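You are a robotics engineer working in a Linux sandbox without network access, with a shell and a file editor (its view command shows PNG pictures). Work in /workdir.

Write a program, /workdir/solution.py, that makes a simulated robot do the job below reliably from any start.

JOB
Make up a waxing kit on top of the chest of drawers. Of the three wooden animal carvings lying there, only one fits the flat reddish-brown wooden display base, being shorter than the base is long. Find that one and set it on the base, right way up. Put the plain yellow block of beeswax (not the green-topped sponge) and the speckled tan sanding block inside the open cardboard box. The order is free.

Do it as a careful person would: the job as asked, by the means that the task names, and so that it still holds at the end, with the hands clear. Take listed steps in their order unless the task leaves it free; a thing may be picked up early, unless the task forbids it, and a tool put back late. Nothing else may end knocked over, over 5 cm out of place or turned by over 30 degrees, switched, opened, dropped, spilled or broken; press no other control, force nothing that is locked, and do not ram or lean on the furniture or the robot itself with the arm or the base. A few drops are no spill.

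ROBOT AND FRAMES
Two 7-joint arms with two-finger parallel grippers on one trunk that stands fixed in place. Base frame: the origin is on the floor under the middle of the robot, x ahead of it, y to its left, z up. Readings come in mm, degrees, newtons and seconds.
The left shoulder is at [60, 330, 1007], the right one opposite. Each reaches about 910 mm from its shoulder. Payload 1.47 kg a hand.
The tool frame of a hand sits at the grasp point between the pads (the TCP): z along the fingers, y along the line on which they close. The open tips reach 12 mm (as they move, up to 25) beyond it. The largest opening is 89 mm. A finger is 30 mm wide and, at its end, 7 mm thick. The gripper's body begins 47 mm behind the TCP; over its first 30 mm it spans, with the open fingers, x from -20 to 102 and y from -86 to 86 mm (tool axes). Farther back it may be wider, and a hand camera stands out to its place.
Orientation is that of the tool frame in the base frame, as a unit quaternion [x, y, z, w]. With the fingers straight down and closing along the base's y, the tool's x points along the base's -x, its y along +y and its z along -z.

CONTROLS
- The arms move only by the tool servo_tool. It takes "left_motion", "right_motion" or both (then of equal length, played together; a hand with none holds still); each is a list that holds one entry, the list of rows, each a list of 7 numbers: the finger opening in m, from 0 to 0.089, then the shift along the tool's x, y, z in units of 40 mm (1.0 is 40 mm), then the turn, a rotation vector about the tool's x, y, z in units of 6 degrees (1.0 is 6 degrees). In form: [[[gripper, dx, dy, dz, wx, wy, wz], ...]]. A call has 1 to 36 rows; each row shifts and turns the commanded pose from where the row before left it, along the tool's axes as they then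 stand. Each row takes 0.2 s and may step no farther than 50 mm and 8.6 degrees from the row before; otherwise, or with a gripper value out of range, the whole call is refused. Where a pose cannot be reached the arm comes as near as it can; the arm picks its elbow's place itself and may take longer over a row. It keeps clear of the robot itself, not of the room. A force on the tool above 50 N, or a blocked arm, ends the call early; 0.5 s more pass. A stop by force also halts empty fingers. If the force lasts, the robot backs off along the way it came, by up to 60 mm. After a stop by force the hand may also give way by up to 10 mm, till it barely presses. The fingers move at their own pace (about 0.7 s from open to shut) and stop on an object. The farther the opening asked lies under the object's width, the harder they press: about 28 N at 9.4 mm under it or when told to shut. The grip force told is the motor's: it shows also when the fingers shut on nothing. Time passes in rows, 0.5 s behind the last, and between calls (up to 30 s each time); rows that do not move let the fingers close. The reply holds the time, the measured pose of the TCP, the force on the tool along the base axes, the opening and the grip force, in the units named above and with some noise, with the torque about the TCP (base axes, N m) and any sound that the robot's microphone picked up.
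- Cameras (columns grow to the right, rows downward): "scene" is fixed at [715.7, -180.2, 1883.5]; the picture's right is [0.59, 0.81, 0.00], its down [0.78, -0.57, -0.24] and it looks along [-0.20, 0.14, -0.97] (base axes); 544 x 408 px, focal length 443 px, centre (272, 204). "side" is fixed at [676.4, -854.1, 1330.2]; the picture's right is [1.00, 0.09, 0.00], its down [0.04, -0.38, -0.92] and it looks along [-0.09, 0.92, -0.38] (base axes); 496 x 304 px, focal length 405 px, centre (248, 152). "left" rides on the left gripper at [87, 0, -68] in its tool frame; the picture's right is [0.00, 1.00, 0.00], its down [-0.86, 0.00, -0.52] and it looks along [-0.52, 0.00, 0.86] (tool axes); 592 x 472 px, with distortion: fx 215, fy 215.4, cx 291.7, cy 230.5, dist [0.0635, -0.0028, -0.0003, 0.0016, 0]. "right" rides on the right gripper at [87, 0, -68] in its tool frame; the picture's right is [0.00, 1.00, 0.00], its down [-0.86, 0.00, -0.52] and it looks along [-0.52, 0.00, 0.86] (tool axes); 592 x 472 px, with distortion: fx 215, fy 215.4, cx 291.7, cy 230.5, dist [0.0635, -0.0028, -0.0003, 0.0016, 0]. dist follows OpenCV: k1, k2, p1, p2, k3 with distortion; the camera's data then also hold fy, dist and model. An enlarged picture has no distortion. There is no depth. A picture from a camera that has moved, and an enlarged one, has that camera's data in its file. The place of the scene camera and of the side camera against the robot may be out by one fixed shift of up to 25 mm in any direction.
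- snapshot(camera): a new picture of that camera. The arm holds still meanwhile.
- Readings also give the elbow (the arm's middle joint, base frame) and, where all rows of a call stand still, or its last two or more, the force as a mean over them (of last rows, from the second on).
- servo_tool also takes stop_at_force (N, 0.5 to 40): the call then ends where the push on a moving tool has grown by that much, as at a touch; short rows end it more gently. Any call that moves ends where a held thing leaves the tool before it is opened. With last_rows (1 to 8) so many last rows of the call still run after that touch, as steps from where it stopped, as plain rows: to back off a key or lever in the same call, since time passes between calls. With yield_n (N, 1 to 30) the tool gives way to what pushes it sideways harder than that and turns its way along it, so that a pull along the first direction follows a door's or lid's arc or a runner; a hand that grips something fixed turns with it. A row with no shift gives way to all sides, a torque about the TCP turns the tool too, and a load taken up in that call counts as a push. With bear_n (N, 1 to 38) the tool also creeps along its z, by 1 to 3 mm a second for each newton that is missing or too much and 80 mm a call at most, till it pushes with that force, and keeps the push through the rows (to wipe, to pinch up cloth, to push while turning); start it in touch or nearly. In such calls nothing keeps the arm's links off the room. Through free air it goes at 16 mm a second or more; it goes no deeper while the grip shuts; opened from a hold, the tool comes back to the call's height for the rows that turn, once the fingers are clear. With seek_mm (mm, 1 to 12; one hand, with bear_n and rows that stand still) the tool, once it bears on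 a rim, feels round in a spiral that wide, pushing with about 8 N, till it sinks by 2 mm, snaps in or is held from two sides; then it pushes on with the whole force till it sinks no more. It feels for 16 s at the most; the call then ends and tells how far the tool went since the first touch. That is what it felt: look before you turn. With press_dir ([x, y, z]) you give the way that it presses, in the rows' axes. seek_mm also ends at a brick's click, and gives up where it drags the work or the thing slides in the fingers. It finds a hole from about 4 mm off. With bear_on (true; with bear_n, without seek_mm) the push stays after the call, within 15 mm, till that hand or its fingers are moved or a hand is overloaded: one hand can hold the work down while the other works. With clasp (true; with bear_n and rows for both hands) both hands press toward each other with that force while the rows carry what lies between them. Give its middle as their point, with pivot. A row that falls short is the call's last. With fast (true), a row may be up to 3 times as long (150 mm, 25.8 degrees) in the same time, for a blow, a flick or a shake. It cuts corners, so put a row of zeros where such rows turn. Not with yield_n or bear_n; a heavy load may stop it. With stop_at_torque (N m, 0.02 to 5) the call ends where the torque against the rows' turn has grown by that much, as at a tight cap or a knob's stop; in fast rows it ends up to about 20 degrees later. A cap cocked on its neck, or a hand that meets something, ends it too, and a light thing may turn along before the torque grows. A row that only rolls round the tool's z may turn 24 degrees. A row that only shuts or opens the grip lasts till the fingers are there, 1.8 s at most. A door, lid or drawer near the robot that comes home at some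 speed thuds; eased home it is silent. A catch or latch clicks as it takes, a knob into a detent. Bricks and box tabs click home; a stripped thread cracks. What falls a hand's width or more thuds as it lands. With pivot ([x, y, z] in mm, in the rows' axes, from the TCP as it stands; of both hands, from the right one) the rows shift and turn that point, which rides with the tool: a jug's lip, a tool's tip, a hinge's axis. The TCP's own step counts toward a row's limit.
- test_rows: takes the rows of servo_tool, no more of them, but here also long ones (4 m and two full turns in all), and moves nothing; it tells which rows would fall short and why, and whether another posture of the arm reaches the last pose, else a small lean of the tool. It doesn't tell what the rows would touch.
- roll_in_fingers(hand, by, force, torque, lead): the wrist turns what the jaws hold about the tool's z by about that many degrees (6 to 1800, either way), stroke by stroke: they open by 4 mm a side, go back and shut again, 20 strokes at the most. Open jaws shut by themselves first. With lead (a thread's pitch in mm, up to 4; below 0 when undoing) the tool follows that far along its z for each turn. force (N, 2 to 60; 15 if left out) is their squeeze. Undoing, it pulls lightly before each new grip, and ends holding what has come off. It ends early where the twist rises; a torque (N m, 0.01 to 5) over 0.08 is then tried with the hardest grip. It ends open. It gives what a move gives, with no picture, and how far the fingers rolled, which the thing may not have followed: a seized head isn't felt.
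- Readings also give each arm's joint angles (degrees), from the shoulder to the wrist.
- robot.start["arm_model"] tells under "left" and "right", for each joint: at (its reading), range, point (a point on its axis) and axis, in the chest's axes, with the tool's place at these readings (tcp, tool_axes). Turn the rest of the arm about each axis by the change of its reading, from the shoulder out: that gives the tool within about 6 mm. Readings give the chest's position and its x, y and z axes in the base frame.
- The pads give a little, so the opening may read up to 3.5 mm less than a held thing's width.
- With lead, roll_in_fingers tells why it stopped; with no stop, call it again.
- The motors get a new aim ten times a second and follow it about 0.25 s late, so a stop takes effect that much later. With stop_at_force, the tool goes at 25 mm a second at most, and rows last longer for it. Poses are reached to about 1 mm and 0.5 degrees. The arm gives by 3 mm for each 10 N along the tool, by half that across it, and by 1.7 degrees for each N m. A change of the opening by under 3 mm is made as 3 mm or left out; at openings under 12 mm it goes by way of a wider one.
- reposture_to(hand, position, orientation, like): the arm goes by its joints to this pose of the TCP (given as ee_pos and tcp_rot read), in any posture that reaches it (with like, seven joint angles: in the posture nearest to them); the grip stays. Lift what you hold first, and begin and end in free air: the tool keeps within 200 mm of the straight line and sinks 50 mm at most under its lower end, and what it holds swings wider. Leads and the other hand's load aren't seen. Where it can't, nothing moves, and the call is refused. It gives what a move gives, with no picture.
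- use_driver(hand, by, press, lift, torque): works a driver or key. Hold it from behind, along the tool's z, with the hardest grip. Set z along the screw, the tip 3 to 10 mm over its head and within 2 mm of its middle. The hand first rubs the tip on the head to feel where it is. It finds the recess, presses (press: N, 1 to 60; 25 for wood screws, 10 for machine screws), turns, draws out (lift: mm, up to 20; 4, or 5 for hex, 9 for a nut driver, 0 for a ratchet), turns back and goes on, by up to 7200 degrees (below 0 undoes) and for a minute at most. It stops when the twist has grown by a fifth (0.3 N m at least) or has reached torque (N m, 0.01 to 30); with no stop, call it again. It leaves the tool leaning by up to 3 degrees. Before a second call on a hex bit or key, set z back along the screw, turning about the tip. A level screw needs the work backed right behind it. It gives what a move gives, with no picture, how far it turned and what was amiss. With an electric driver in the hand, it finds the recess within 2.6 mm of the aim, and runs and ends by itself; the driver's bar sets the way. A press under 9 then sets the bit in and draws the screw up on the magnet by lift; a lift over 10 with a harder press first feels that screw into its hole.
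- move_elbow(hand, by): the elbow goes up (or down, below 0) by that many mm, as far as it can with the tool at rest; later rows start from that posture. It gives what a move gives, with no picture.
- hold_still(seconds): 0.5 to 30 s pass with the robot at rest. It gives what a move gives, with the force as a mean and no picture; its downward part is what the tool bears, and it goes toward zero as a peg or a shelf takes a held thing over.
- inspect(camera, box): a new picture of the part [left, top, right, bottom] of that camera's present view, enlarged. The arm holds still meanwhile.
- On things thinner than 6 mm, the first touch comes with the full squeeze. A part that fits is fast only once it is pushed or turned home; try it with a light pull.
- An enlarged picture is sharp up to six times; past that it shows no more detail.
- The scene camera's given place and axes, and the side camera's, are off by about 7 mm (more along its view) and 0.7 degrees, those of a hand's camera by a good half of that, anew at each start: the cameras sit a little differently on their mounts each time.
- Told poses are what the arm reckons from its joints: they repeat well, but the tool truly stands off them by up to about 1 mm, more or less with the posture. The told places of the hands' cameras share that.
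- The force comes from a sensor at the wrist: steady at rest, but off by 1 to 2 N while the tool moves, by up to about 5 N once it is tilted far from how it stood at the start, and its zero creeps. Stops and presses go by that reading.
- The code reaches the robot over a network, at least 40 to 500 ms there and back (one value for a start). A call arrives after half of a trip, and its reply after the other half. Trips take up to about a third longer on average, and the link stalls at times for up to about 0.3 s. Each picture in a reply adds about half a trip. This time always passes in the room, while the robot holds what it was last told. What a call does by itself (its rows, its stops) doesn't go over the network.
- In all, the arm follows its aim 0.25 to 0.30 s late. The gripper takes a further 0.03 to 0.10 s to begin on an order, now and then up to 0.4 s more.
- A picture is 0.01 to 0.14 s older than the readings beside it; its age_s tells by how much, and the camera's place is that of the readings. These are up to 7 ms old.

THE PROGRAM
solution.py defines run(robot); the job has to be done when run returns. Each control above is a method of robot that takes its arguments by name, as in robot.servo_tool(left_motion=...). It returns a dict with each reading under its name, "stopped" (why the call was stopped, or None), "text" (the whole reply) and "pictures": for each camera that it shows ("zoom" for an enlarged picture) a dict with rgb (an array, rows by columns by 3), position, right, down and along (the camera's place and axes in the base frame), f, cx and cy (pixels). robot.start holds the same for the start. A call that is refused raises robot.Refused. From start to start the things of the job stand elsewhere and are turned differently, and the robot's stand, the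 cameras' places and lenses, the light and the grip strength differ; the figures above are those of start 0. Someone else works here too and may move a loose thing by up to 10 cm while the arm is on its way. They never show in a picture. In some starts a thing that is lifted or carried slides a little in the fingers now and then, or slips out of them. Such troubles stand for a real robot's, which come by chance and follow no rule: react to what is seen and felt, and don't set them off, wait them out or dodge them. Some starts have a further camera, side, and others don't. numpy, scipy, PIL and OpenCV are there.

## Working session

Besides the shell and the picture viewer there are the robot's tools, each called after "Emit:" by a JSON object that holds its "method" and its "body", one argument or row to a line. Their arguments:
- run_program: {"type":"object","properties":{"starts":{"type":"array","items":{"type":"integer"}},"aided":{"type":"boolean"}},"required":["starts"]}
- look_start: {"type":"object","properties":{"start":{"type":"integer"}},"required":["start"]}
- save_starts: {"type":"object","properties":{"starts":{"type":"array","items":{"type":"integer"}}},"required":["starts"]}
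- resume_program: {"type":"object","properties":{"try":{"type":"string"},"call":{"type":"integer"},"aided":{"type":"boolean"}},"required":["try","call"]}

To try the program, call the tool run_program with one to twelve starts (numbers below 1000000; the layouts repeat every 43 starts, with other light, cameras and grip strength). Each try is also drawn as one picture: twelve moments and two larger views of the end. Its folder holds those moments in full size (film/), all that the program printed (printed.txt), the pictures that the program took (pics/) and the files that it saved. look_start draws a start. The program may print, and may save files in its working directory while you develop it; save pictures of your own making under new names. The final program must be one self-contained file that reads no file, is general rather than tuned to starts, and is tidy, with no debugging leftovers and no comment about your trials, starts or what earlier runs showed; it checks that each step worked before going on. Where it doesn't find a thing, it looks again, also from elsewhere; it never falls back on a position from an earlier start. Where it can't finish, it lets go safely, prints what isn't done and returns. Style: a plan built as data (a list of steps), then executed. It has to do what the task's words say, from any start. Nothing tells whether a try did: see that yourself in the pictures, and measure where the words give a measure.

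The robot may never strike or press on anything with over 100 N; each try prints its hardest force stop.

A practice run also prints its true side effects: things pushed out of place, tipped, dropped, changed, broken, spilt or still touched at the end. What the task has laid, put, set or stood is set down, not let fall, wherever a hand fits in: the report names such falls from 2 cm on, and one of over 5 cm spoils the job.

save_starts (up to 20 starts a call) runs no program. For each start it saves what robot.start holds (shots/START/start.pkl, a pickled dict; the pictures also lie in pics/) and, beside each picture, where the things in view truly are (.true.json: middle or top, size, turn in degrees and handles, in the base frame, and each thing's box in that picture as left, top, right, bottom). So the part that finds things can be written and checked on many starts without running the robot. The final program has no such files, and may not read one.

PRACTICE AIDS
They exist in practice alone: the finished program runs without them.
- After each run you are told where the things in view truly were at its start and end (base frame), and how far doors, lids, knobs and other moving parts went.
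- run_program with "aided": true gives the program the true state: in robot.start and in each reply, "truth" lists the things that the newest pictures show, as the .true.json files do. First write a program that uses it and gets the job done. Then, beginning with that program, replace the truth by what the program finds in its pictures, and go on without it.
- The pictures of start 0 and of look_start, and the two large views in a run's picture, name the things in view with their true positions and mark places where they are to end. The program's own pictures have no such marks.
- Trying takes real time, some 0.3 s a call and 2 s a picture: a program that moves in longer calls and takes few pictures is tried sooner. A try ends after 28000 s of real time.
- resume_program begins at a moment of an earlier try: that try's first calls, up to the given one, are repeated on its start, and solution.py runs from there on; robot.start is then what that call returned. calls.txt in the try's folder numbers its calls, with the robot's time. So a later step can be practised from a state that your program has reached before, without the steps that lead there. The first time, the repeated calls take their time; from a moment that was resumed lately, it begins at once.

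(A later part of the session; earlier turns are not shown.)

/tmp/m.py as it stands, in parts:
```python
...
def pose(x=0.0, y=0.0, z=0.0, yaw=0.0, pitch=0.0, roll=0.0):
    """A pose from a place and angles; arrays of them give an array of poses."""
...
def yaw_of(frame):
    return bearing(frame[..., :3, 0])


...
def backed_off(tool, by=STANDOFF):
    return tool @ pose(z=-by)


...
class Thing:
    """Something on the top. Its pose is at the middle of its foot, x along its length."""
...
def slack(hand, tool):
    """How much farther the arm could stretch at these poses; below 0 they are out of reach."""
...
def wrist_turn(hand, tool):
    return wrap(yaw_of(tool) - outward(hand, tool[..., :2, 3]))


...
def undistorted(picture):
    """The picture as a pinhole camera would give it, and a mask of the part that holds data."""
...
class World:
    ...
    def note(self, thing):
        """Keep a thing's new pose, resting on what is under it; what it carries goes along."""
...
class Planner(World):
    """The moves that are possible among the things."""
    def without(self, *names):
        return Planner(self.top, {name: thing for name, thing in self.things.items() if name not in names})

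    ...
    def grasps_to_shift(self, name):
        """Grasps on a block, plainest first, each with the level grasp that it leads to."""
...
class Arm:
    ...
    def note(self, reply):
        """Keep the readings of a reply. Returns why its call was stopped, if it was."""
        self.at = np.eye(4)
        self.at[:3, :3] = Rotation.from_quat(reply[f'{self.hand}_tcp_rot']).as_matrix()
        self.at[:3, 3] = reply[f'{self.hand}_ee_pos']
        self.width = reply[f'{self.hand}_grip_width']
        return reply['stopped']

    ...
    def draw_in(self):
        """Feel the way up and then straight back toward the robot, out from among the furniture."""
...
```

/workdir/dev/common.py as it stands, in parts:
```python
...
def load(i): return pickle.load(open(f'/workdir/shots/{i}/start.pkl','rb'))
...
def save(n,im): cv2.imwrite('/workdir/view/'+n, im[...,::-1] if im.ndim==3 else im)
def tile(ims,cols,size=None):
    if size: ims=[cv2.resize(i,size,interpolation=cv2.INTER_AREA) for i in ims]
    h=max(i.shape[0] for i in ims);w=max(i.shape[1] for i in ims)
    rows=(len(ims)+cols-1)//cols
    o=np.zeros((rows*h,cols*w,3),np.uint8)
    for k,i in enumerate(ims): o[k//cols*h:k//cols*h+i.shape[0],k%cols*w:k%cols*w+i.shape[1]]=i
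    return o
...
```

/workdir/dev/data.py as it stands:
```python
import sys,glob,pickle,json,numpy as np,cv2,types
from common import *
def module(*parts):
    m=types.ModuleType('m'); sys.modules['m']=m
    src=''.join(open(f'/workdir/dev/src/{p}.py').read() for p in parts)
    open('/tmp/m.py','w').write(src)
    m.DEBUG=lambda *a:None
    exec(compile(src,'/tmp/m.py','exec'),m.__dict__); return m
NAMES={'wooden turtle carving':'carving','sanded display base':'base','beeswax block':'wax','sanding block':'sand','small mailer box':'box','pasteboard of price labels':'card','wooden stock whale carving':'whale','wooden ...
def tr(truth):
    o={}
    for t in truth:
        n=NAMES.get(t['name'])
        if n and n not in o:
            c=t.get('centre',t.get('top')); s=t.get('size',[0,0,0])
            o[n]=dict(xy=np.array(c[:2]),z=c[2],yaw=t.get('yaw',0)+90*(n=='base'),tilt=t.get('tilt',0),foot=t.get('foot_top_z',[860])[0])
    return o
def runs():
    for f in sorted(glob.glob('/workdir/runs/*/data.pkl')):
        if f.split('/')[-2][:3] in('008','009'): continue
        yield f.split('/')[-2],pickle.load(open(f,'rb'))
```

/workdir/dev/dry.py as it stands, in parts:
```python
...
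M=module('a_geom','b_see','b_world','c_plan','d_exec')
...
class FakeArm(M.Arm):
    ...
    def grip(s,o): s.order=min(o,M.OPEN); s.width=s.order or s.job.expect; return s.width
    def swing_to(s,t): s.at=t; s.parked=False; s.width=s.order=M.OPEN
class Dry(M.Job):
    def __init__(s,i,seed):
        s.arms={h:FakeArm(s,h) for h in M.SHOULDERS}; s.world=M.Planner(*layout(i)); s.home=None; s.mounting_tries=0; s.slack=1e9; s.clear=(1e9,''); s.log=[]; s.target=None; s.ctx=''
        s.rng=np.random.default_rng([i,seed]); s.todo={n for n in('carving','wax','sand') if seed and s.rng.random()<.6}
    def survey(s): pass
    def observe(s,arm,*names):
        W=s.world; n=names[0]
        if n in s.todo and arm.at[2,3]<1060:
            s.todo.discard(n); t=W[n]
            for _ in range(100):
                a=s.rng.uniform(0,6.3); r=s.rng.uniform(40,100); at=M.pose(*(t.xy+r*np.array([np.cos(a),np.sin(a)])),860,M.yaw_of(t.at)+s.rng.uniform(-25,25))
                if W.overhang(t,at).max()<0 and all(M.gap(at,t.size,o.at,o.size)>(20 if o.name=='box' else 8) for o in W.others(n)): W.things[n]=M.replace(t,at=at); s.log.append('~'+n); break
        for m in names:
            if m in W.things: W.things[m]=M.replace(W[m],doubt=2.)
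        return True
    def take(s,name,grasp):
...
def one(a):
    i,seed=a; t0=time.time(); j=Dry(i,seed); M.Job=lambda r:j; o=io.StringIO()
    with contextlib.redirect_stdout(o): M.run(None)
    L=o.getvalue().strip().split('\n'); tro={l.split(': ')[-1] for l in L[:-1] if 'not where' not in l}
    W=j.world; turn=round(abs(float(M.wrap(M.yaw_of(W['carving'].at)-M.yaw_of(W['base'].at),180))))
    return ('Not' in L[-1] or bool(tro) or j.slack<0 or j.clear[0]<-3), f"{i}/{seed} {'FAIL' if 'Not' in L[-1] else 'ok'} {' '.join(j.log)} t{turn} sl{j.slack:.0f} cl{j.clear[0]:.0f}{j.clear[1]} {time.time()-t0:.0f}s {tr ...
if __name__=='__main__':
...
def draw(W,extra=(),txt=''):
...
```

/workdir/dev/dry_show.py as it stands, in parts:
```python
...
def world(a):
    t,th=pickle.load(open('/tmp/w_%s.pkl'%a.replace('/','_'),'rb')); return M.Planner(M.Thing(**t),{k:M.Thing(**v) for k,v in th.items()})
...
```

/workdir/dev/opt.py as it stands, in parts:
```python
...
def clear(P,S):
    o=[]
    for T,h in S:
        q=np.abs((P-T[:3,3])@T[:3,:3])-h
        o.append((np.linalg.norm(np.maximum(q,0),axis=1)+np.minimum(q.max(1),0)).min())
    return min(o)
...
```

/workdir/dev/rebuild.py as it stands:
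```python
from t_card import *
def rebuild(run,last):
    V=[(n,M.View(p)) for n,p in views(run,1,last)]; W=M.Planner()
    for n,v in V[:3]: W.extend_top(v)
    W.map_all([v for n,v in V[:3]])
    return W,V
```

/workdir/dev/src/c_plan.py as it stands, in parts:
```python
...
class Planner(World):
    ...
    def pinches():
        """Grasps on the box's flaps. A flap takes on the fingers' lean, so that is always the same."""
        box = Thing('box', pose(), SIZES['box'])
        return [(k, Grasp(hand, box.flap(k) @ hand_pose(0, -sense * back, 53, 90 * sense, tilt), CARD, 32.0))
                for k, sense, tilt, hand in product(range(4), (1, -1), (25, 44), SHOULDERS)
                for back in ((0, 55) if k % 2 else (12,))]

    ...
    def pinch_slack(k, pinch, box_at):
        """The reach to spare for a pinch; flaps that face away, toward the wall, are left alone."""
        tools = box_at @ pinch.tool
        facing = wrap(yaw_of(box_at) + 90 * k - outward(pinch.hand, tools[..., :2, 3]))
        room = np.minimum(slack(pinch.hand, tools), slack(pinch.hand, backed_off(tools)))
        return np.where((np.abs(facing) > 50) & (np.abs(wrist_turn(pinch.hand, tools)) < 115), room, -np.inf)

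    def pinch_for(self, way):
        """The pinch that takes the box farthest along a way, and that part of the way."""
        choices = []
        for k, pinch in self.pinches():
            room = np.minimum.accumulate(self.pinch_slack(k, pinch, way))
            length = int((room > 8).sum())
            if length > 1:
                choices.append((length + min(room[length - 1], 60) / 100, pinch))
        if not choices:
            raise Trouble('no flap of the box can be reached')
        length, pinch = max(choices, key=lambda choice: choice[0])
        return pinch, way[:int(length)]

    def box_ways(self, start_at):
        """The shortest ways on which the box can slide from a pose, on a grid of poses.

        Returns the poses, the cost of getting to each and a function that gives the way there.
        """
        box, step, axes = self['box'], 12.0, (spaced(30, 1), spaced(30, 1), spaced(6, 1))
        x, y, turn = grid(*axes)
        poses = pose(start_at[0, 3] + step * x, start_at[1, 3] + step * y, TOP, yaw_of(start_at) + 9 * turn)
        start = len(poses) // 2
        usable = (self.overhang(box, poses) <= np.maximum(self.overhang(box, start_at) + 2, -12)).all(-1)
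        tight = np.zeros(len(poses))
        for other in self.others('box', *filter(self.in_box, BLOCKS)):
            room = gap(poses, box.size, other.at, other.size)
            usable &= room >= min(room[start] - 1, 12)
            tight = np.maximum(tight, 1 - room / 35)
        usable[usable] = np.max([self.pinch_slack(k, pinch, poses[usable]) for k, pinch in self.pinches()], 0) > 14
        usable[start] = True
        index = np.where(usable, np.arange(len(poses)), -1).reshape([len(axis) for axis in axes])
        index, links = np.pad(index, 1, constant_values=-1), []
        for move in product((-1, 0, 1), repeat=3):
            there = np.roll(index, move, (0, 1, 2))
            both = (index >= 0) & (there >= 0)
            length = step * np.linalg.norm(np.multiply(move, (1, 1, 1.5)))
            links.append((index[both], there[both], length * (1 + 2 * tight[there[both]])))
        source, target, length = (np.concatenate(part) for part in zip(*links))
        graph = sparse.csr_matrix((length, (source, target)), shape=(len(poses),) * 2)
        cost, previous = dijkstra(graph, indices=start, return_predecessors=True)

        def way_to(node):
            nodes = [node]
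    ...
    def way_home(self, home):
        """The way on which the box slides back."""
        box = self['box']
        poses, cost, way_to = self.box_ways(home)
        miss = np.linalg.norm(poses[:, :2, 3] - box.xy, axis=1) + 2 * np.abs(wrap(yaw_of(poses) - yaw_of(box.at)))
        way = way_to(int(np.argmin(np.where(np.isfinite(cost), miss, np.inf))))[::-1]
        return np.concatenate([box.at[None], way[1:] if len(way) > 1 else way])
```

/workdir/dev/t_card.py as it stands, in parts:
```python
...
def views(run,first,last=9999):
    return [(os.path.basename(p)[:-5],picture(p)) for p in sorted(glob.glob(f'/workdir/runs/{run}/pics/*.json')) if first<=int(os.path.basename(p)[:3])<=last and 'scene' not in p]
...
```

View /workdir/view/g.png

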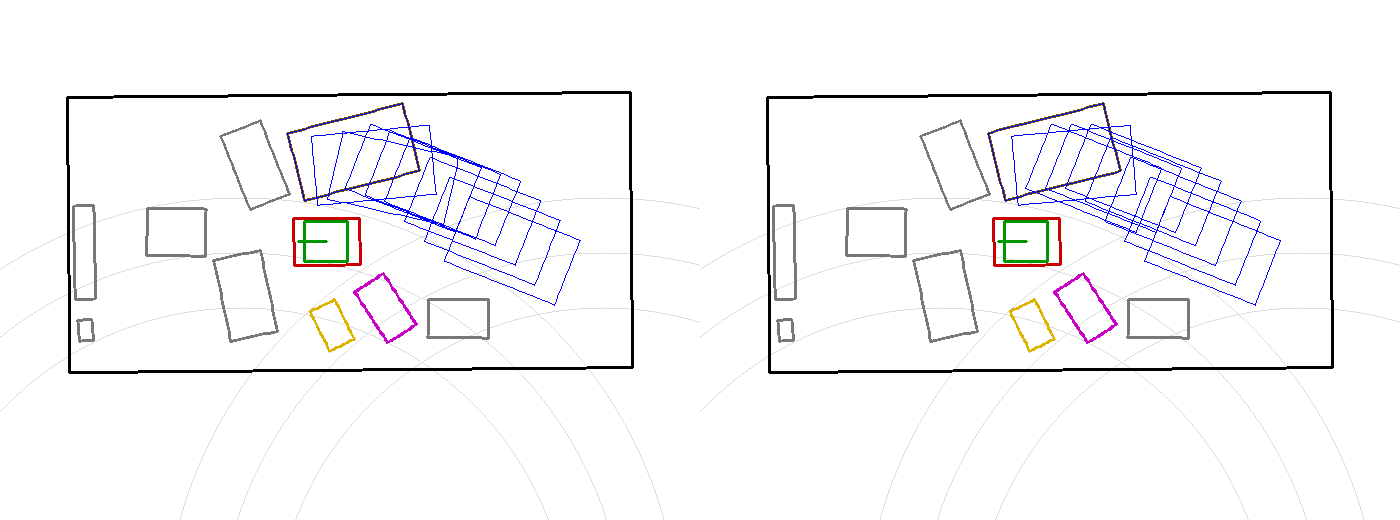

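```bash
cd /workdir/dev; python - <<'EOF'
s=open('dry.py').read()
s=s.replace("s.mounting_tries=0;","s.mounting_tries=0; s.bumps=0; s.missed=set();")
s=s.replace("    def swing_to(s,t)","    def draw_in(s): pass\n    def swing_to(s,t)")
s=s.replace("s.todo={n for n in('carving','wax','sand') if seed and s.rng.random()<.6}","""s.todo={n for n in('carving','wax','sand') if seed%4 and s.rng.random()<.6}
        W=s.world; N=s.rng.normal; W.top=M.replace(W.top,at=W.top.at@M.pose(N(0,5),N(0,2),0,N(0,.3))); s.err={}
        for k,t in list(W.things.items()):
            if t.name=='obstacle': W.things[k]=M.replace(t,at=t.at@M.pose(N(0,4),N(0,4),0,N(0,10)),size=(t.size[0]+N(0,6),t.size[1]+N(0,6),48))""")
s=s.replace("            if m in W.things: W.things[m]=M.replace(W[m],doubt=2.)","""            if m in W.things:
                e=M.pose(*s.rng.normal(0,1.3,2),0,s.rng.normal(0,.5)); W.things[m]=M.replace(W[m],at=W[m].at@np.linalg.inv(s.err.get(m,np.eye(4)))@e,doubt=2.); s.err[m]=e""")
s=s.replace("    W=j.world; turn=","    if 'Not' in L[-1]: pickle.dump((j.world.top.__dict__,{k:t.__dict__ for k,t in j.world.things.items()}),open(f'/tmp/fail_{i}_{seed}.pkl','wb'))\n    W=j.world; turn=")
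s=s.replace("or j.slack<0 or j.clear[0]<-3)","or j.slack<-4 or j.clear[0]<-4)").replace("{' '.join(j.log)}","{' '.join(j.log[:22])}")
open('dry.py','w').write(s)
EOF
timeout 570 python dry.py "[10]" "range(0,48,4)" | cut -c1-220
```

```text
10/0 ok carving:l shift sand:r shift wax:r box:l 109 box:r 242 sand:r wax:r box:r 246 box:l 105 t1 sl15 cl-1sand 7s 
10/4 FAIL carving:l shift sand:r shift wax:r box:l 83 box:r 266 sand:r wax:r box:r 279 t0 sl15 cl-1sand 12s {'no flap of the box can be reached.'}
10/8 ok carving:l shift sand:r shift wax:r box:l 58 box:l 25 box:l 77 box:l 96 box:r 252 sand:r wax:r box:r 252 box:l 98 t1 sl11 cl-1sand 38s {'no flap of the box can be reached.'}
10/12 ok carving:l shift sand:r shift wax:r box:l 105 box:r 241 sand:r wax:r box:r 247 box:l 99 t0 sl15 cl-1sand 7s 
10/16 ok carving:l shift sand:r shift wax:r box:l 84 box:r 264 sand:r wax:r box:l 346 t1 sl14 cl-1sand 6s 
10/20 FAIL carving:l shift sand:r shift wax:r box:l 94 box:r 255 sand:r wax:r box:r 273 t0 sl14 cl-1sand 12s {'no flap of the box can be reached.'}
10/24 ok carving:l shift sand:r shift wax:r box:l 87 box:r 264 sand:r wax:r box:l 348 t0 sl11 cl-1sand 7s 
10/28 ok carving:l shift sand:r shift wax:r box:l 60 box:l 13 box:l 11 box:l 83 box:l 86 box:r 261 sand:r wax:r box:l 343 t1 sl8 cl-1sand 38s {'no flap of the box can be reached.'}
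10/32 ok carving:l shift sand:r shift wax:r box:l 75 box:r 270 sand:r wax:r box:l 348 t0 sl7 cl-1sand 9s {'no flap of the box can be reached.'}
10/36 ok carving:l shift sand:r shift wax:r box:l 95 box:r 253 sand:r wax:r box:l 346 t1 sl15 cl-1wax 7s 
10/40 FAIL carving:l shift sand:r shift wax:r box:l 87 box:r 253 sand:r wax:r box:r 267 t1 sl15 cl-1sand 12s {'no flap of the box can be reached.'}
10/44 ok carving:l shift sand:r shift wax:r box:l 100 box:r 241 sand:r wax:r box:r 247 box:l 97 t2 sl15 cl-1sand 7s 
3 failed of 12
```

```bash
cd /workdir/dev; python - <<'EOF'
p='src/c_plan.py'; s=open(p).read()
old=s[s.index("        room = np.minimum(slack(pinch.hand, tools), slack(pinch.hand, backed_off(tools)))"):s.index("    def pinch_for")]
s=s.replace(old,"""        return np.min([slack(pinch.hand, tools), slack(pinch.hand, backed_off(tools)),
                       3 * (np.abs(facing) - 45), 3 * (120 - np.abs(wrist_turn(pinch.hand, tools)))], 0)

""")
s=s.replace("length = int((room > 8).sum())","length = int((room > np.minimum(room[0] - 1, 8)).sum()) * (room[0] > 2)")
old=s[s.index("        usable[usable] = np.max("):s.index("        index = np.where(usable")]
s=s.replace(old,"""        served = np.zeros(len(poses), np.int64)    # one bit for each pinch that reaches a pose
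        for bit, (k, pinch) in enumerate(self.pinches()):
            served[usable] |= (self.pinch_slack(k, pinch, poses[usable]) > 14).astype(np.int64) << bit
            served[start] |= int(self.pinch_slack(k, pinch, start_at) > 2) << bit
""")
s=s.replace("""        index = np.where(usable, np.arange(len(poses)), -1)""","""        index = np.where(served, np.arange(len(poses)), -1)""")
s=s.replace("both = (index >= 0) & (there >= 0)","both = (index >= 0) & (there >= 0) & (served[index] & served[there] != 0)")
s=s.replace("        return np.concatenate([box.at[None], way[1:] if len(way) > 1 else way])","        return np.concatenate([box.at[None], way])")
s=s.replace('''        """The shortest ways on which the box can slide from a pose, on a grid of poses.

''','''        """The shortest ways on which the box can slide from a pose, in steps that one pinch can make.

''')
s=s.replace("Returns the poses, the cost of getting to each and a function that gives the way there.","Returns a grid of poses, the cost of getting to each and a function that gives the way there.")
open(p,'w').write(s)
EOF
timeout 570 python dry.py "[10]" "range(0,96,4)" | cut -c1-200
```

```text
10/0 ok carving:l shift sand:r shift wax:r box:l 109 box:r 242 sand:r wax:r box:r 246 box:l 105 t1 sl15 cl-1sand 7s 
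10/4 ok carving:l shift sand:r shift wax:r box:l 105 box:r 246 sand:r wax:r box:l 356 t0 sl15 cl-1sand 7s 
10/8 ok carving:l shift sand:r shift wax:r box:l 95 box:r 243 sand:r wax:r box:r 236 box:l 98 t1 sl15 cl-1sand 7s 
10/12 ok carving:l shift sand:r shift wax:r box:l 105 box:r 241 sand:r wax:r box:r 247 box:l 99 t0 sl15 cl-1sand 7s 
10/16 ok carving:l shift sand:r shift wax:r box:l 84 box:r 264 sand:r wax:r box:l 346 t1 sl14 cl-1sand 7s 
10/20 ok carving:l shift sand:r shift wax:r box:l 94 box:r 255 sand:r wax:r box:r 251 box:l 93 t0 sl14 cl-1sand 7s 
10/24 ok carving:l shift sand:r shift wax:r box:l 97 box:r 254 sand:r wax:r box:l 348 t0 sl15 cl-1sand 7s 
10/28 ok carving:l shift sand:r shift wax:r box:l 350 sand:r wax:r box:l 353 t1 sl15 cl-1wax 5s 
10/32 ok carving:l shift sand:r shift wax:r box:l 95 box:r 250 sand:r wax:r box:l 347 t0 sl13 cl-1wax 7s 
10/36 ok carving:l shift sand:r shift wax:r box:l 95 box:r 253 sand:r wax:r box:l 346 t1 sl15 cl-1wax 7s 
10/40 ok carving:l shift sand:r shift wax:r box:l 340 sand:r wax:r box:l 340 t0 sl15 cl-1wax 5s 
10/44 ok carving:l shift sand:r shift wax:r box:l 100 box:r 241 sand:r wax:r box:r 247 box:l 97 t2 sl15 cl-1sand 7s 
10/48 ok carving:l shift sand:r shift wax:r box:l 98 box:r 244 sand:r wax:r box:r 234 box:l 109 t3 sl15 cl-1sand 7s 
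10/52 ok carving:l shift sand:r shift wax:r box:l 109 box:r 233 sand:r wax:r box:r 238 box:l 107 t1 sl15 cl-1wax 7s 
10/56 ok carving:l shift sand:r shift wax:r box:l 95 box:r 258 sand:r wax:r box:l 353 t2 sl15 cl-1sand 7s 
10/60 ok carving:l shift sand:r shift wax:r box:l 96 box:r 251 sand:r wax:r box:r 263 box:l 89 t1 sl12 cl-1wax 7s 
10/64 ok carving:l shift sand:r shift wax:r box:l 339 sand:r wax:r box:r 243 box:l 97 t0 sl16 cl-1sand 6s 
10/68 ok carving:l shift sand:r shift wax:r box:l 337 sand:r wax:r box:r 242 box:l 99 t1 sl15 cl-1wax 6s 
10/72 ok carving:l shift sand:r shift wax:r box:l 93 box:r 260 sand:r wax:r box:r 266 box:l 86 t0 sl14 cl-1wax 7s 
10/76 ok carving:l shift sand:r shift wax:r box:l 110 box:r 246 sand:r wax:r box:r 261 box:l 95 t2 sl13 cl-1sand 7s 
10/80 ok carving:l shift sand:r shift wax:r box:l 352 sand:r wax:r box:l 360 t1 sl15 cl-1sand 5s 
10/84 ok carving:l shift sand:r shift wax:r box:l 96 box:r 252 sand:r wax:r box:r 242 box:l 101 t1 sl11 cl-1sand 7s 
10/88 ok carving:l shift sand:r shift wax:r box:l 99 box:r 254 sand:r wax:r box:l 357 t1 sl15 cl-1wax 7s 
10/92 ok carving:l shift sand:r shift wax:r box:l 338 sand:r wax:r box:l 337 t1 sl16 cl-1wax 5s 
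0 failed of 24
```

```bash
cd /workdir/dev; rm -f /tmp/fail_*; (timeout 3000 python dry.py "range(43)" "[1,2,3,5,6,7]" q > /tmp/dry1.txt 2>&1; echo done >> /tmp/dry1.txt) & for i in $(seq 190); do grep -q "^done" /tmp/dry1.txt 2>/dev/null && break; sleep 3; done; cut -c1-230 /tmp/dry1.txt
```

```text
10/1 ok ~carving carving:l shift sand:r shift wax:r box:l 84 box:r 263 sand:r wax:r box:l 350 t13 sl16 cl-1wax 8s {'no hand can take the sanding block and reach into the box with it.'}
35/3 FAIL ~carving carving:l shift ~sand box:r 16 wax:r box:r 13 t26 sl16 cl0wax 85s {'no hand can take the sanding block and reach into the box with it.'}
```

```bash
for i in $(seq 190); do grep -q "^done" /tmp/dry1.txt 2>/dev/null && break; sleep 3; done; tail -n 8 /tmp/dry1.txt | cut -c1-230
```

```text
10/1 ok ~carving carving:l shift sand:r shift wax:r box:l 84 box:r 263 sand:r wax:r box:l 350 t13 sl16 cl-1wax 8s {'no hand can take the sanding block and reach into the box with it.'}
35/3 FAIL ~carving carving:l shift ~sand box:r 16 wax:r box:r 13 t26 sl16 cl0wax 85s {'no hand can take the sanding block and reach into the box with it.'}
35/6 FAIL carving:l shift ~sand box:r 16 wax:r box:r 15 t26 sl16 cl0wax 98s {'no hand can take the sanding block and reach into the box with it.'}
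2 failed of 258
done
```

```bash
cd /workdir/dev; python - <<'EOF'
from rebuild import *
import dry
W,V=rebuild('032_start5720',40)
W.note(M.replace(W['carving'],at=M.pose(764,143,860,123))); W.note(M.replace(W['sand'],at=M.pose(836,-303,860,110)))
pickle.dump((W.top.__dict__,{k:t.__dict__ for k,t in W.things.items()}),open('/tmp/fail_5720.pkl','wb'))
ims=[]
for f in sorted(glob.glob('/tmp/fail_*')):
    top,th=pickle.load(open(f,'rb')); W=M.Planner(M.Thing(**top),{k:M.Thing(**v) for k,v in th.items()})
    print(f,np.round(W['sand'].xy),round(M.yaw_of(W['sand'].at)),round(np.linalg.norm(W['sand'].xy-(60,-330))),'without box:',len(list(W.without('box').grasps_to_shift('sand'))))
    ims.append(dry.draw(W,txt=f)[60:420,50:650])
V=views('032_start6241',300,330)
print([n for n,p in V])
save('g.png',tile(ims+[cv2.resize(M.undistorted(p)[0].astype(np.uint8)[:355],(600,360)) for n,p in V[:3]],3))
EOF
```

```text
/tmp/fail_35_3.pkl [ 938. -331.] -120 878 without box: 0
/tmp/fail_35_6.pkl [ 944. -348.] -107 884 without box: 0
/tmp/fail_5720.pkl [ 836. -303.] 110 776 without box: 32
['301_left', '311_right', '316_left', '319_left', '322_left']
```

View /workdir/view/g.png

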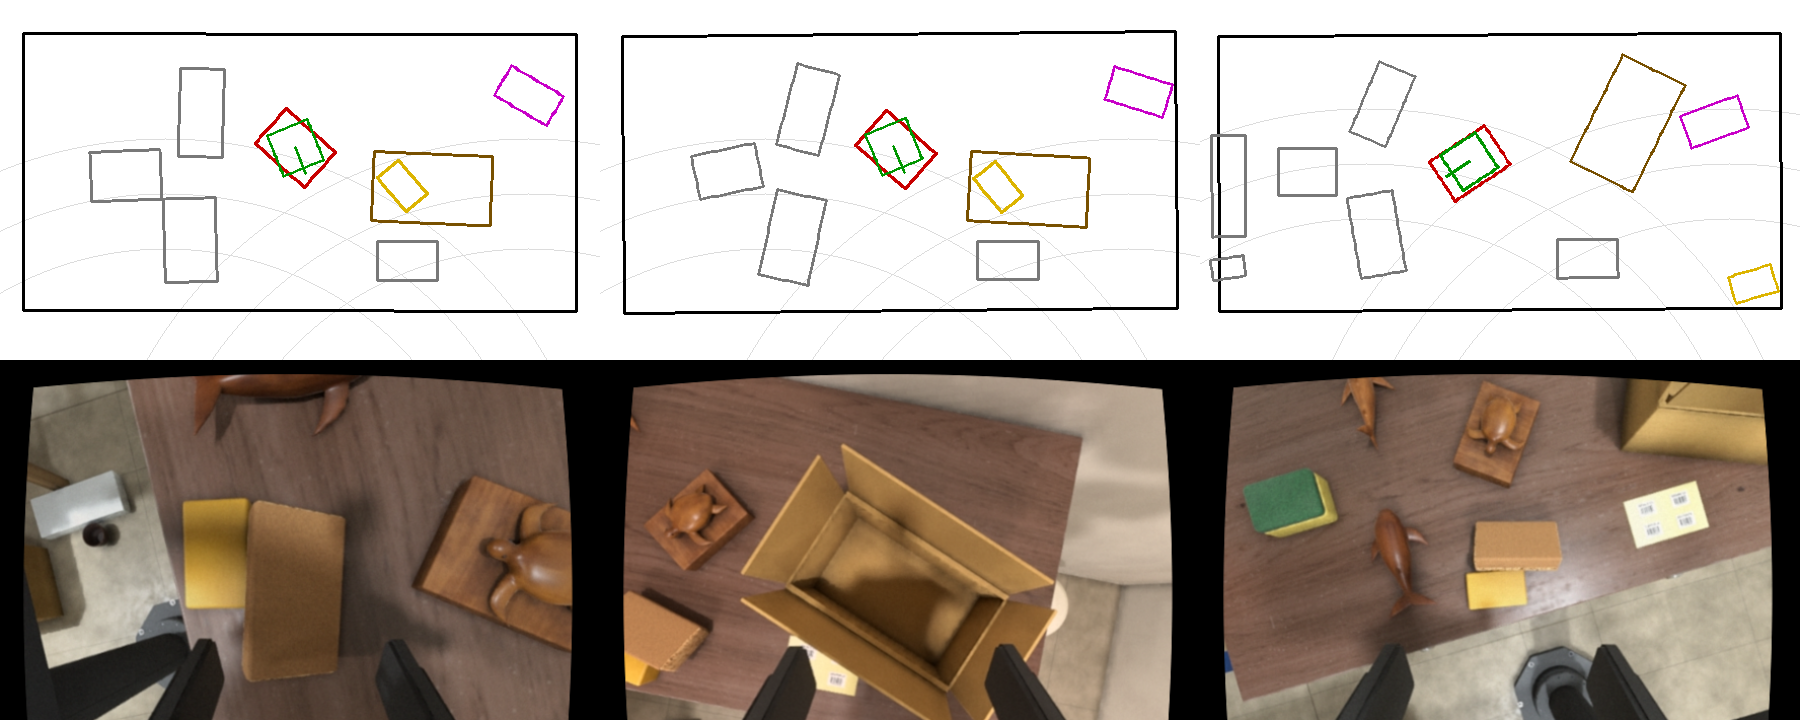

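```bash
cd /workdir/dev; ls; wc -l src/*.py; cat final.py
```

```text
a.py
build.sh
c.py
col.py
common.py
data.py
dry.py
dry_show.py
e1.py
e2.py
e3.py
f.py
f2.py
f3.py
final.py
final_v1.py
final_v2.py
final_v3.py
g.py
kin0.py
lib0.py
opt.py
opt2.py
opt3.py
rebuild.py
rp.py
src
src_v1
t_all.py
t_axis.py
t_blob.py
t_cal.py
t_card.py
t_carv.py
t_carv2.py
t_carv3.py
t_col.py
t_col2.py
t_col3.py
t_conf.py
t_conf2.py
t_false.py
t_fit.py
t_flap.py
t_held.py
t_hid.py
t_hid2.py
t_inbox.py
t_look.py
t_post.py
t_reseat.py
t_search.py
t_show.py
t_start.py
t_survey.py
t_top.py
t_top2.py
t_top3.py
t_trace.py
t_trace2.py
t_trace3.py
t_trace4.py
t_v.py
vis.py
  323 src/a_geom.py
  317 src/b_see.py
  193 src/b_world.py
  311 src/c_plan.py
  442 src/d_exec.py
    7 src/r1.py
   68 src/z_aided.py
    7 src/z_drop.py
   30 src/z_log.py
 1698 total
import re
s=''.join(open(f'/workdir/dev/src/{n}.py').read() for n in('a_geom','b_see','b_world','c_plan','d_exec'))
s=''.join(l for l in s.splitlines(True) if 'DEBUG(' not in l)
s=s.replace('''        seen = self.world.take_in([view], names, held and held.name)
        return names[0] in seen
''','''        return names[0] in self.world.take_in([view], names, held and held.name)
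''')
open('/workdir/solution.py','w').write(s)
```

```bash
cd /workdir/dev; cat src/c_plan.py
```

```text
# ---------------------------------------------------------------- planning

@dataclass
class Grasp:
    """A hand's pose in the frame of the thing it takes, and the thing's width between the pads."""
    hand: str
    tool: np.ndarray
    width: float
    opening: float


@dataclass
class Packing:
    """How a block goes into the box. The knuckles are wider than the box, so it goes in askew."""
    tilt: float
    grip_at: float
    way: list                                  # along, across, height above the floor, turn


PACKING = {'sand': Packing(15, 20, [(-25, 0, 95, 25), (-25, 0, 55, 25), (-40, 0, 48, 40), (-40, 0, 0, 40)]),
           'wax': Packing(20, 14, [(46, 0, 95, 47), (46, 0, 55, 47), (57, 4, 45, 47), (57, 4, 0, 47)])}
SIDES = list(product((0, 180), (1, -1)))       # the box may be filled from either end, askew either way
HAND_ROOM = (pose(x=25), (170, 190))           # what the hand takes up round a block, clear of the box
BOX_ROOM = (250, 165)                          # the box with its flaps


def take_across(hand, thing, turn, tilt, grip_at, depth, roll=0.0, spare=18.0):
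    """The grasp whose fingertips end depth under the top of a thing, closing across it."""
    width = thing.waist or thing.size[1 - turn // 90 % 2]
    tips = pose(yaw=turn) @ hand_pose(grip_at, 0, thing.size[2] - depth, 0, tilt, roll)
    return Grasp(hand, backed_off(tips, fingertip(width)), width, min(OPEN, width + spare))


def carving_grasp(hand, carving, turn, tilt, skew):
    """Across the body, behind the limbs, with the pads' lowest corner just above the top.

    The pads are centred on the body's widest point, some way up; a dome held off it is squeezed out.
    """
    lean = np.radians(tilt)
    ahead, depth = 15 * np.cos(lean) - 7.5 / np.tan(2 * lean), carving.size[2] - 3 - 15 * np.sin(lean)
    grasp = take_across(hand, carving, turn + skew, tilt, ahead, depth, spare=16)
    return replace(grasp, tool=pose(x=carving.grip_at - 1.5 - 0.3 * abs(skew)) @ grasp.tool)


def packing_grasp(hand, block, turn=0):
    how = PACKING[block.name]
    return take_across(hand, block, turn, how.tilt, min(how.grip_at, block.size[0] / 5), 13)


def way_in(way, end, sense):
    """The poses of a block on its way into the box, in the box's frame."""
    along, across, height, turn = np.array(way, float).T
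    return pose(yaw=end) @ pose(along, sense * across, height + CARD, sense * turn)


class Planner(World):
    """The moves that are possible among the things."""

    def without(self, *names):
        return Planner(self.top, {name: thing for name, thing in self.things.items() if name not in names})

    def solids(self):
        return [solid for thing in self.others('labels') for solid in thing.solids()]

    def has_room(self, grasp, at, margin=4.0):
        """Whether the open hand can come down, and then straight on, to this grasp at that pose."""
        tools = backed_off(at @ grasp.tool, np.array([0, 0.5, 1]) * STANDOFF)
        lowest = apply(tools[0], hand_points(grasp.width))[:, 2].min()
        if slack(grasp.hand, tools).min() < 2 * margin or lowest < TOP + 1.5:
            return False
        tools = np.concatenate([tools, pose(z=np.array([30, 60])) @ tools[-1]])
        return clearance(apply(tools, hand_points(grasp.opening)), self.solids()) > margin

    def route(self, hand, start, goal, points):
        """The lowest way from start to goal that keeps these points of hand and load clear."""
        solids, lowest = self.solids(), max(start[2, 3], goal[2, 3])
        for height in np.arange(lowest, max(lowest + 1, FREE_HEIGHT + 90), 15):
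            ends = [pose(z=height - end[2, 3]) @ end for end in (start, goal)]
            if abs(wrist_turn(hand, start) - wrist_turn(hand, goal)) > 120:
                middle = (start[:2, 3] + goal[:2, 3]) / 2
                ends.insert(1, hand_pose(*middle, height, outward(hand, middle), 20))
            ends = [within_reach(hand, end) for end in ends]
            tools = np.concatenate([ends[0][None]] + [between(a, b, 12, 6) for a, b in zip(ends, ends[1:])])
            swept = apply(tools, points)
            if min(clearance(swept, solids), swept[..., 2].min() - TOP - 10) > 14:
                break
        return ends + [goal]

    # -- the carving

    def mounting(self, tries):
        """A grasp on the carving and a pose for it on the base, lengthwise if the arm can.

        The more tries there have been, the more the hand is leaned.
        """
        carving, base = self['carving'], self['base']
        round_base = self.without('carving', 'base')
        round_carving = round_base if base.holds(carving) else self.without('carving')
        hands = sorted(SHOULDERS, key=lambda hand: hand != nearer_hand(base.xy))
        tilts = np.roll((25, 35, 45, 52), -(tries // 2))
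        for skews in ((0,), (10, -10), (18, -18), (26, -26)):
            grasps = [carving_grasp(hand, carving, turn, tilt, skew)
                      for hand, tilt, turn, skew in product(hands, tilts, (0, 180), skews)]
            grasps = [grasp for grasp in grasps if round_carving.has_room(grasp, carving.at)]
            for askew, grasp, end, sense in product((0, 12, 25, 90, 40, 75, 55), grasps, (0, 180), (1, -1)):
                place = base.at @ pose(z=base.size[2], yaw=end + sense * askew)
                if (max(abs(wrist_turn(grasp.hand, at @ grasp.tool)) for at in (place, carving.at)) < 110
                        and round_base.has_room(grasp, place, margin=6)):
                    return grasp, place
        raise Trouble('there is no room for the hand to move the carving')

    # -- the blocks

    def fillings(self):
        """The ways to fill the box: for each loose block, its poses on the way in.

        The second block goes beside the first or, where that leaves no room, on top of it.
        """
        loose = self.loose_blocks()
        plain = [{name: way_in(PACKING[name].way, *side) for name in loose} for side in SIDES]
        inside = [self[name] for name in BLOCKS if self.in_box(name)]
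        if not inside or not loose:
            return plain
        name, lies = loose[0], np.linalg.inv(self['box'].at) @ inside[0].at
        for room in (4, 0):
            for aside in (0, 3, 6, 9):
                way = np.subtract(PACKING[name].way, np.outer((0, 0, 1, 1), (0, aside * (name == 'wax'), 0, 0)))
                ways = [way_in(way, *side) for side in SIDES]
                beside = [{name: way} for way in ways if gap(way[-1], self[name].size, lies, inside[0].size) > room]
                if beside:
                    return beside
        along, height = np.clip(lies[0, 3], -35, 35), inside[0].size[2]
        way = [(0.7 * along, 0, 95, 30), (0.7 * along, 0, 60, 30), (along, 0, 52, 40), (along, 0, height, 40)]
        return [{name: way_in(np.multiply(way, (-1 if end else 1, 1, 1, 1)), end, sense)} for end, sense in SIDES]

    def packing_slack(self, hand, box_at, filling):
        """How much reach is to spare all along the ways in, with the box at these poses."""
        tools = [tool for name, way in filling.items() for tool in way @ packing_grasp(hand, self[name]).tool]
        return np.min([slack(hand, box_at @ tool) for tool in tools], axis=0)

    def grasp_to_pack(self, hand, name, margin):
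        """The packing grasp on a block as it lies, or None."""
        block, around = self[name], self.without(name)
        grasps = sorted((packing_grasp(hand, block, turn) for turn in (0, 180)),
                        key=lambda grasp: abs(wrist_turn(hand, block.at @ grasp.tool)))
        return next((grasp for grasp in grasps if around.has_room(grasp, block.at, margin)), None)

    def packing(self, name, margin=3.0):
        """The grasp and the way in with which a block can be packed as things stand, or None."""
        for hand in sorted(SHOULDERS, key=lambda hand: hand != nearer_hand(self['box'].xy)):
            filling = max(self.fillings(), key=lambda filling: self.packing_slack(hand, self['box'].at, filling))
            grasp = self.grasp_to_pack(hand, name, margin)
            if grasp and self.packing_slack(hand, self['box'].at, filling) > 2 * margin:
                return grasp, filling[name]
        return None

    def shifting(self, name, hand, box_way):
        """A grasp on a block and a free place from where that hand can pack it, off the box's way."""
        block, box = self[name], self['box']
        reach, side, turn = grid(np.arange(380, 760, 12), spaced(60, 1.5), spaced(90, 15))
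        heading = np.radians(outward(hand, box_way[-1][:2, 3]) + side)
        x, y = SHOULDERS[hand][:2, None] + reach * np.array([np.cos(heading), np.sin(heading)])
        spots = pose(x, y, TOP, np.degrees(heading) + turn)
        spots = spots[self.overhang(block, spots).max(-1) < -8]
        free = slack(hand, spots @ packing_grasp(hand, block).tool) > 30
        for at in box_way[::2]:
            free &= gap(spots, block.size, at, box.size) > 30
        for at in (box.at, box_way[-1]):
            free &= gap(spots @ HAND_ROOM[0], HAND_ROOM[1], at, BOX_ROOM) > 5
        for other in self.others(name, 'box'):
            free &= gap(spots, np.add(block.size, (0, 50 * (other.name != 'labels'), 0)), other.at, other.size) > 12
            if other.name in BLOCKS:
                free &= gap(spots, block.size, other.at, np.add(other.size, (0, 50, 0))) > 12
        spots = spots[free]
        cost = np.linalg.norm(spots[:, :2, 3] - block.xy, axis=1) + 2 * np.abs(wrist_turn(hand, spots))
        spots = spots[np.argsort(cost + 3 * np.maximum(0, 30 + self.overhang(block, spots).max(-1)))]
        around = self.without(name)
        for grasp, level in self.grasps_to_shift(name) if len(spots) else ():
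            for spot in spots[slack(grasp.hand, spots @ level.tool) > 15][:12]:
                if around.has_room(level, spot):
                    return grasp, level, spot
        return None

    def grasps_to_shift(self, name):
        """Grasps on a block, plainest first, each with the level grasp that it leads to."""
        block, around = self[name], self.without(name)
        hands = sorted(SHOULDERS, key=lambda hand: hand != nearer_hand(block.xy))
        for roll, spare, turn, tilt, back, hand in product((0, 7, -7, 14, -14), (18, 9), (0, 180, 90, 270),
                                                           (15, 0, 30, 42), (0, 15), hands):
            depth = min(20, block.size[2] - 4 - 15 * np.sin(np.radians(tilt)) - 38 * abs(np.sin(np.radians(roll))))
            grasp = take_across(hand, block, turn, tilt, -back, depth, roll, spare)
            if grasp.width < OPEN - 6 and around.has_room(grasp, block.at):
                level = take_across(hand, block, turn, tilt, -back, depth, 0, 10)
                for end in (0, 180):
                    yield grasp, replace(level, tool=pose(yaw=end) @ level.tool)

    # -- the box

    @staticmethod
    def pinches():
        """Grasps on the box's flaps. A flap takes on the fingers' lean, so that is always the same."""
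        box = Thing('box', pose(), SIZES['box'])
        return [(k, Grasp(hand, box.flap(k) @ hand_pose(0, -sense * back, 53, 90 * sense, tilt), CARD, 32.0))
                for k, sense, tilt, hand in product(range(4), (1, -1), (25, 44), SHOULDERS)
                for back in ((0, 55) if k % 2 else (12,))]

    @staticmethod
    def pinch_slack(k, pinch, box_at):
        """The reach to spare for a pinch; flaps that face away, toward the wall, are left alone."""
        tools = box_at @ pinch.tool
        facing = wrap(yaw_of(box_at) + 90 * k - outward(pinch.hand, tools[..., :2, 3]))
        return np.min([slack(pinch.hand, tools), slack(pinch.hand, backed_off(tools)),
                       3 * (np.abs(facing) - 45), 3 * (120 - np.abs(wrist_turn(pinch.hand, tools)))], 0)

    def pinch_for(self, way):
        """The pinch that takes the box farthest along a way, and that part of the way."""
        choices = []
        for k, pinch in self.pinches():
            room = np.minimum.accumulate(self.pinch_slack(k, pinch, way))
            length = int((room > np.minimum(room[0] - 1, 8)).sum()) * (room[0] > 2)
            if length > 1:
                choices.append((length + min(room[length - 1], 60) / 100, pinch))
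        if not choices:
            raise Trouble('no flap of the box can be reached')
        length, pinch = max(choices, key=lambda choice: choice[0])
        return pinch, way[:int(length)]

    def box_ways(self, start_at):
        """The shortest ways on which the box can slide from a pose, in steps that one pinch can make.

        Returns a grid of poses, the cost of getting to each and a function that gives the way there.
        """
        box, step, axes = self['box'], 12.0, (spaced(30, 1), spaced(30, 1), spaced(6, 1))
        x, y, turn = grid(*axes)
        poses = pose(start_at[0, 3] + step * x, start_at[1, 3] + step * y, TOP, yaw_of(start_at) + 9 * turn)
        start = len(poses) // 2
        usable = (self.overhang(box, poses) <= np.maximum(self.overhang(box, start_at) + 2, -12)).all(-1)
        tight = np.zeros(len(poses))
        for other in self.others('box', *filter(self.in_box, BLOCKS)):
            room = gap(poses, box.size, other.at, other.size)
            usable &= room >= min(room[start] - 1, 12)
            tight = np.maximum(tight, 1 - room / 35)
        served = np.zeros(len(poses), np.int64)    # one bit for each pinch that reaches a pose
        for bit, (k, pinch) in enumerate(self.pinches()):
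            served[usable] |= (self.pinch_slack(k, pinch, poses[usable]) > 14).astype(np.int64) << bit
            served[start] |= int(self.pinch_slack(k, pinch, start_at) > 2) << bit
        index = np.where(served, np.arange(len(poses)), -1).reshape([len(axis) for axis in axes])
        index, links = np.pad(index, 1, constant_values=-1), []
        for move in product((-1, 0, 1), repeat=3):
            there = np.roll(index, move, (0, 1, 2))
            both = (index >= 0) & (there >= 0) & (served[index] & served[there] != 0)
            length = step * np.linalg.norm(np.multiply(move, (1, 1, 1.5)))
            links.append((index[both], there[both], length * (1 + 2 * tight[there[both]])))
        source, target, length = (np.concatenate(part) for part in zip(*links))
        graph = sparse.csr_matrix((length, (source, target)), shape=(len(poses),) * 2)
        cost, previous = dijkstra(graph, indices=start, return_predecessors=True)

        def way_to(node):
            nodes = [node]
            while nodes[-1] != start:
                nodes.append(previous[nodes[-1]])
            return poses[nodes[::-1]]

        return poses, cost + 60 * tight, way_to

    def loading(self, loose):
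        """Where to draw the box so that these blocks can be packed, or None if there is no such place.

        Returns the box's way there and the shiftings (name, grasp, level grasp, spot) needed beforehand.
        """
        plans = []
        for shifted in (names for count in range(len(loose) + 1) for names in combinations(loose, count)):
            poses, cost, way_to = self.without(*shifted).box_ways(self['box'].at)
            for hand in SHOULDERS:
                grasps = {name: self.without('box', *shifted).grasp_to_pack(hand, name, margin=6)
                          for name in loose if name not in shifted}
                if None in grasps.values():
                    continue
                nodes = np.flatnonzero(np.isfinite(cost))
                room = np.max([self.packing_slack(hand, poses[nodes], filling) for filling in self.fillings()], 0)
                nodes = nodes[room > 20]
                for name, grasp in grasps.items():
                    turned = self[name].at @ pose(yaw=yaw_of(grasp.tool)) @ HAND_ROOM[0]
                    nodes = nodes[gap(poses[nodes], BOX_ROOM, turned, HAND_ROOM[1]) > 0]
                nodes = nodes[np.argsort(cost[nodes])]
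                plans += [(cost[node] + 200 * len(shifted), hand, shifted, way_to(node))
                          for node in nodes[[k for k in (0, 10, 40, 150, 500) if k < len(nodes)]]]
        for _, hand, shifted, way in sorted(plans, key=lambda plan: plan[0]):
            for order in permutations(shifted):
                after, moves = self.without(), []
                for name in order:
                    move = after.shifting(name, hand, way)
                    if not move:
                        break
                    moves.append((name, *move))
                    after.note(replace(self[name], at=move[2]))
                else:
                    after.note(replace(self['box'], at=way[-1]))
                    if all(after.packing(name, margin=6) for name in loose):
                        return way, moves
        return None

    def way_home(self, home):
        """The way on which the box slides back."""
        box = self['box']
        poses, cost, way_to = self.box_ways(home)
        miss = np.linalg.norm(poses[:, :2, 3] - box.xy, axis=1) + 2 * np.abs(wrap(yaw_of(poses) - yaw_of(box.at)))
        way = way_to(int(np.argmin(np.where(np.isfinite(cost), miss, np.inf))))[::-1]
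        return np.concatenate([box.at[None], way])
```

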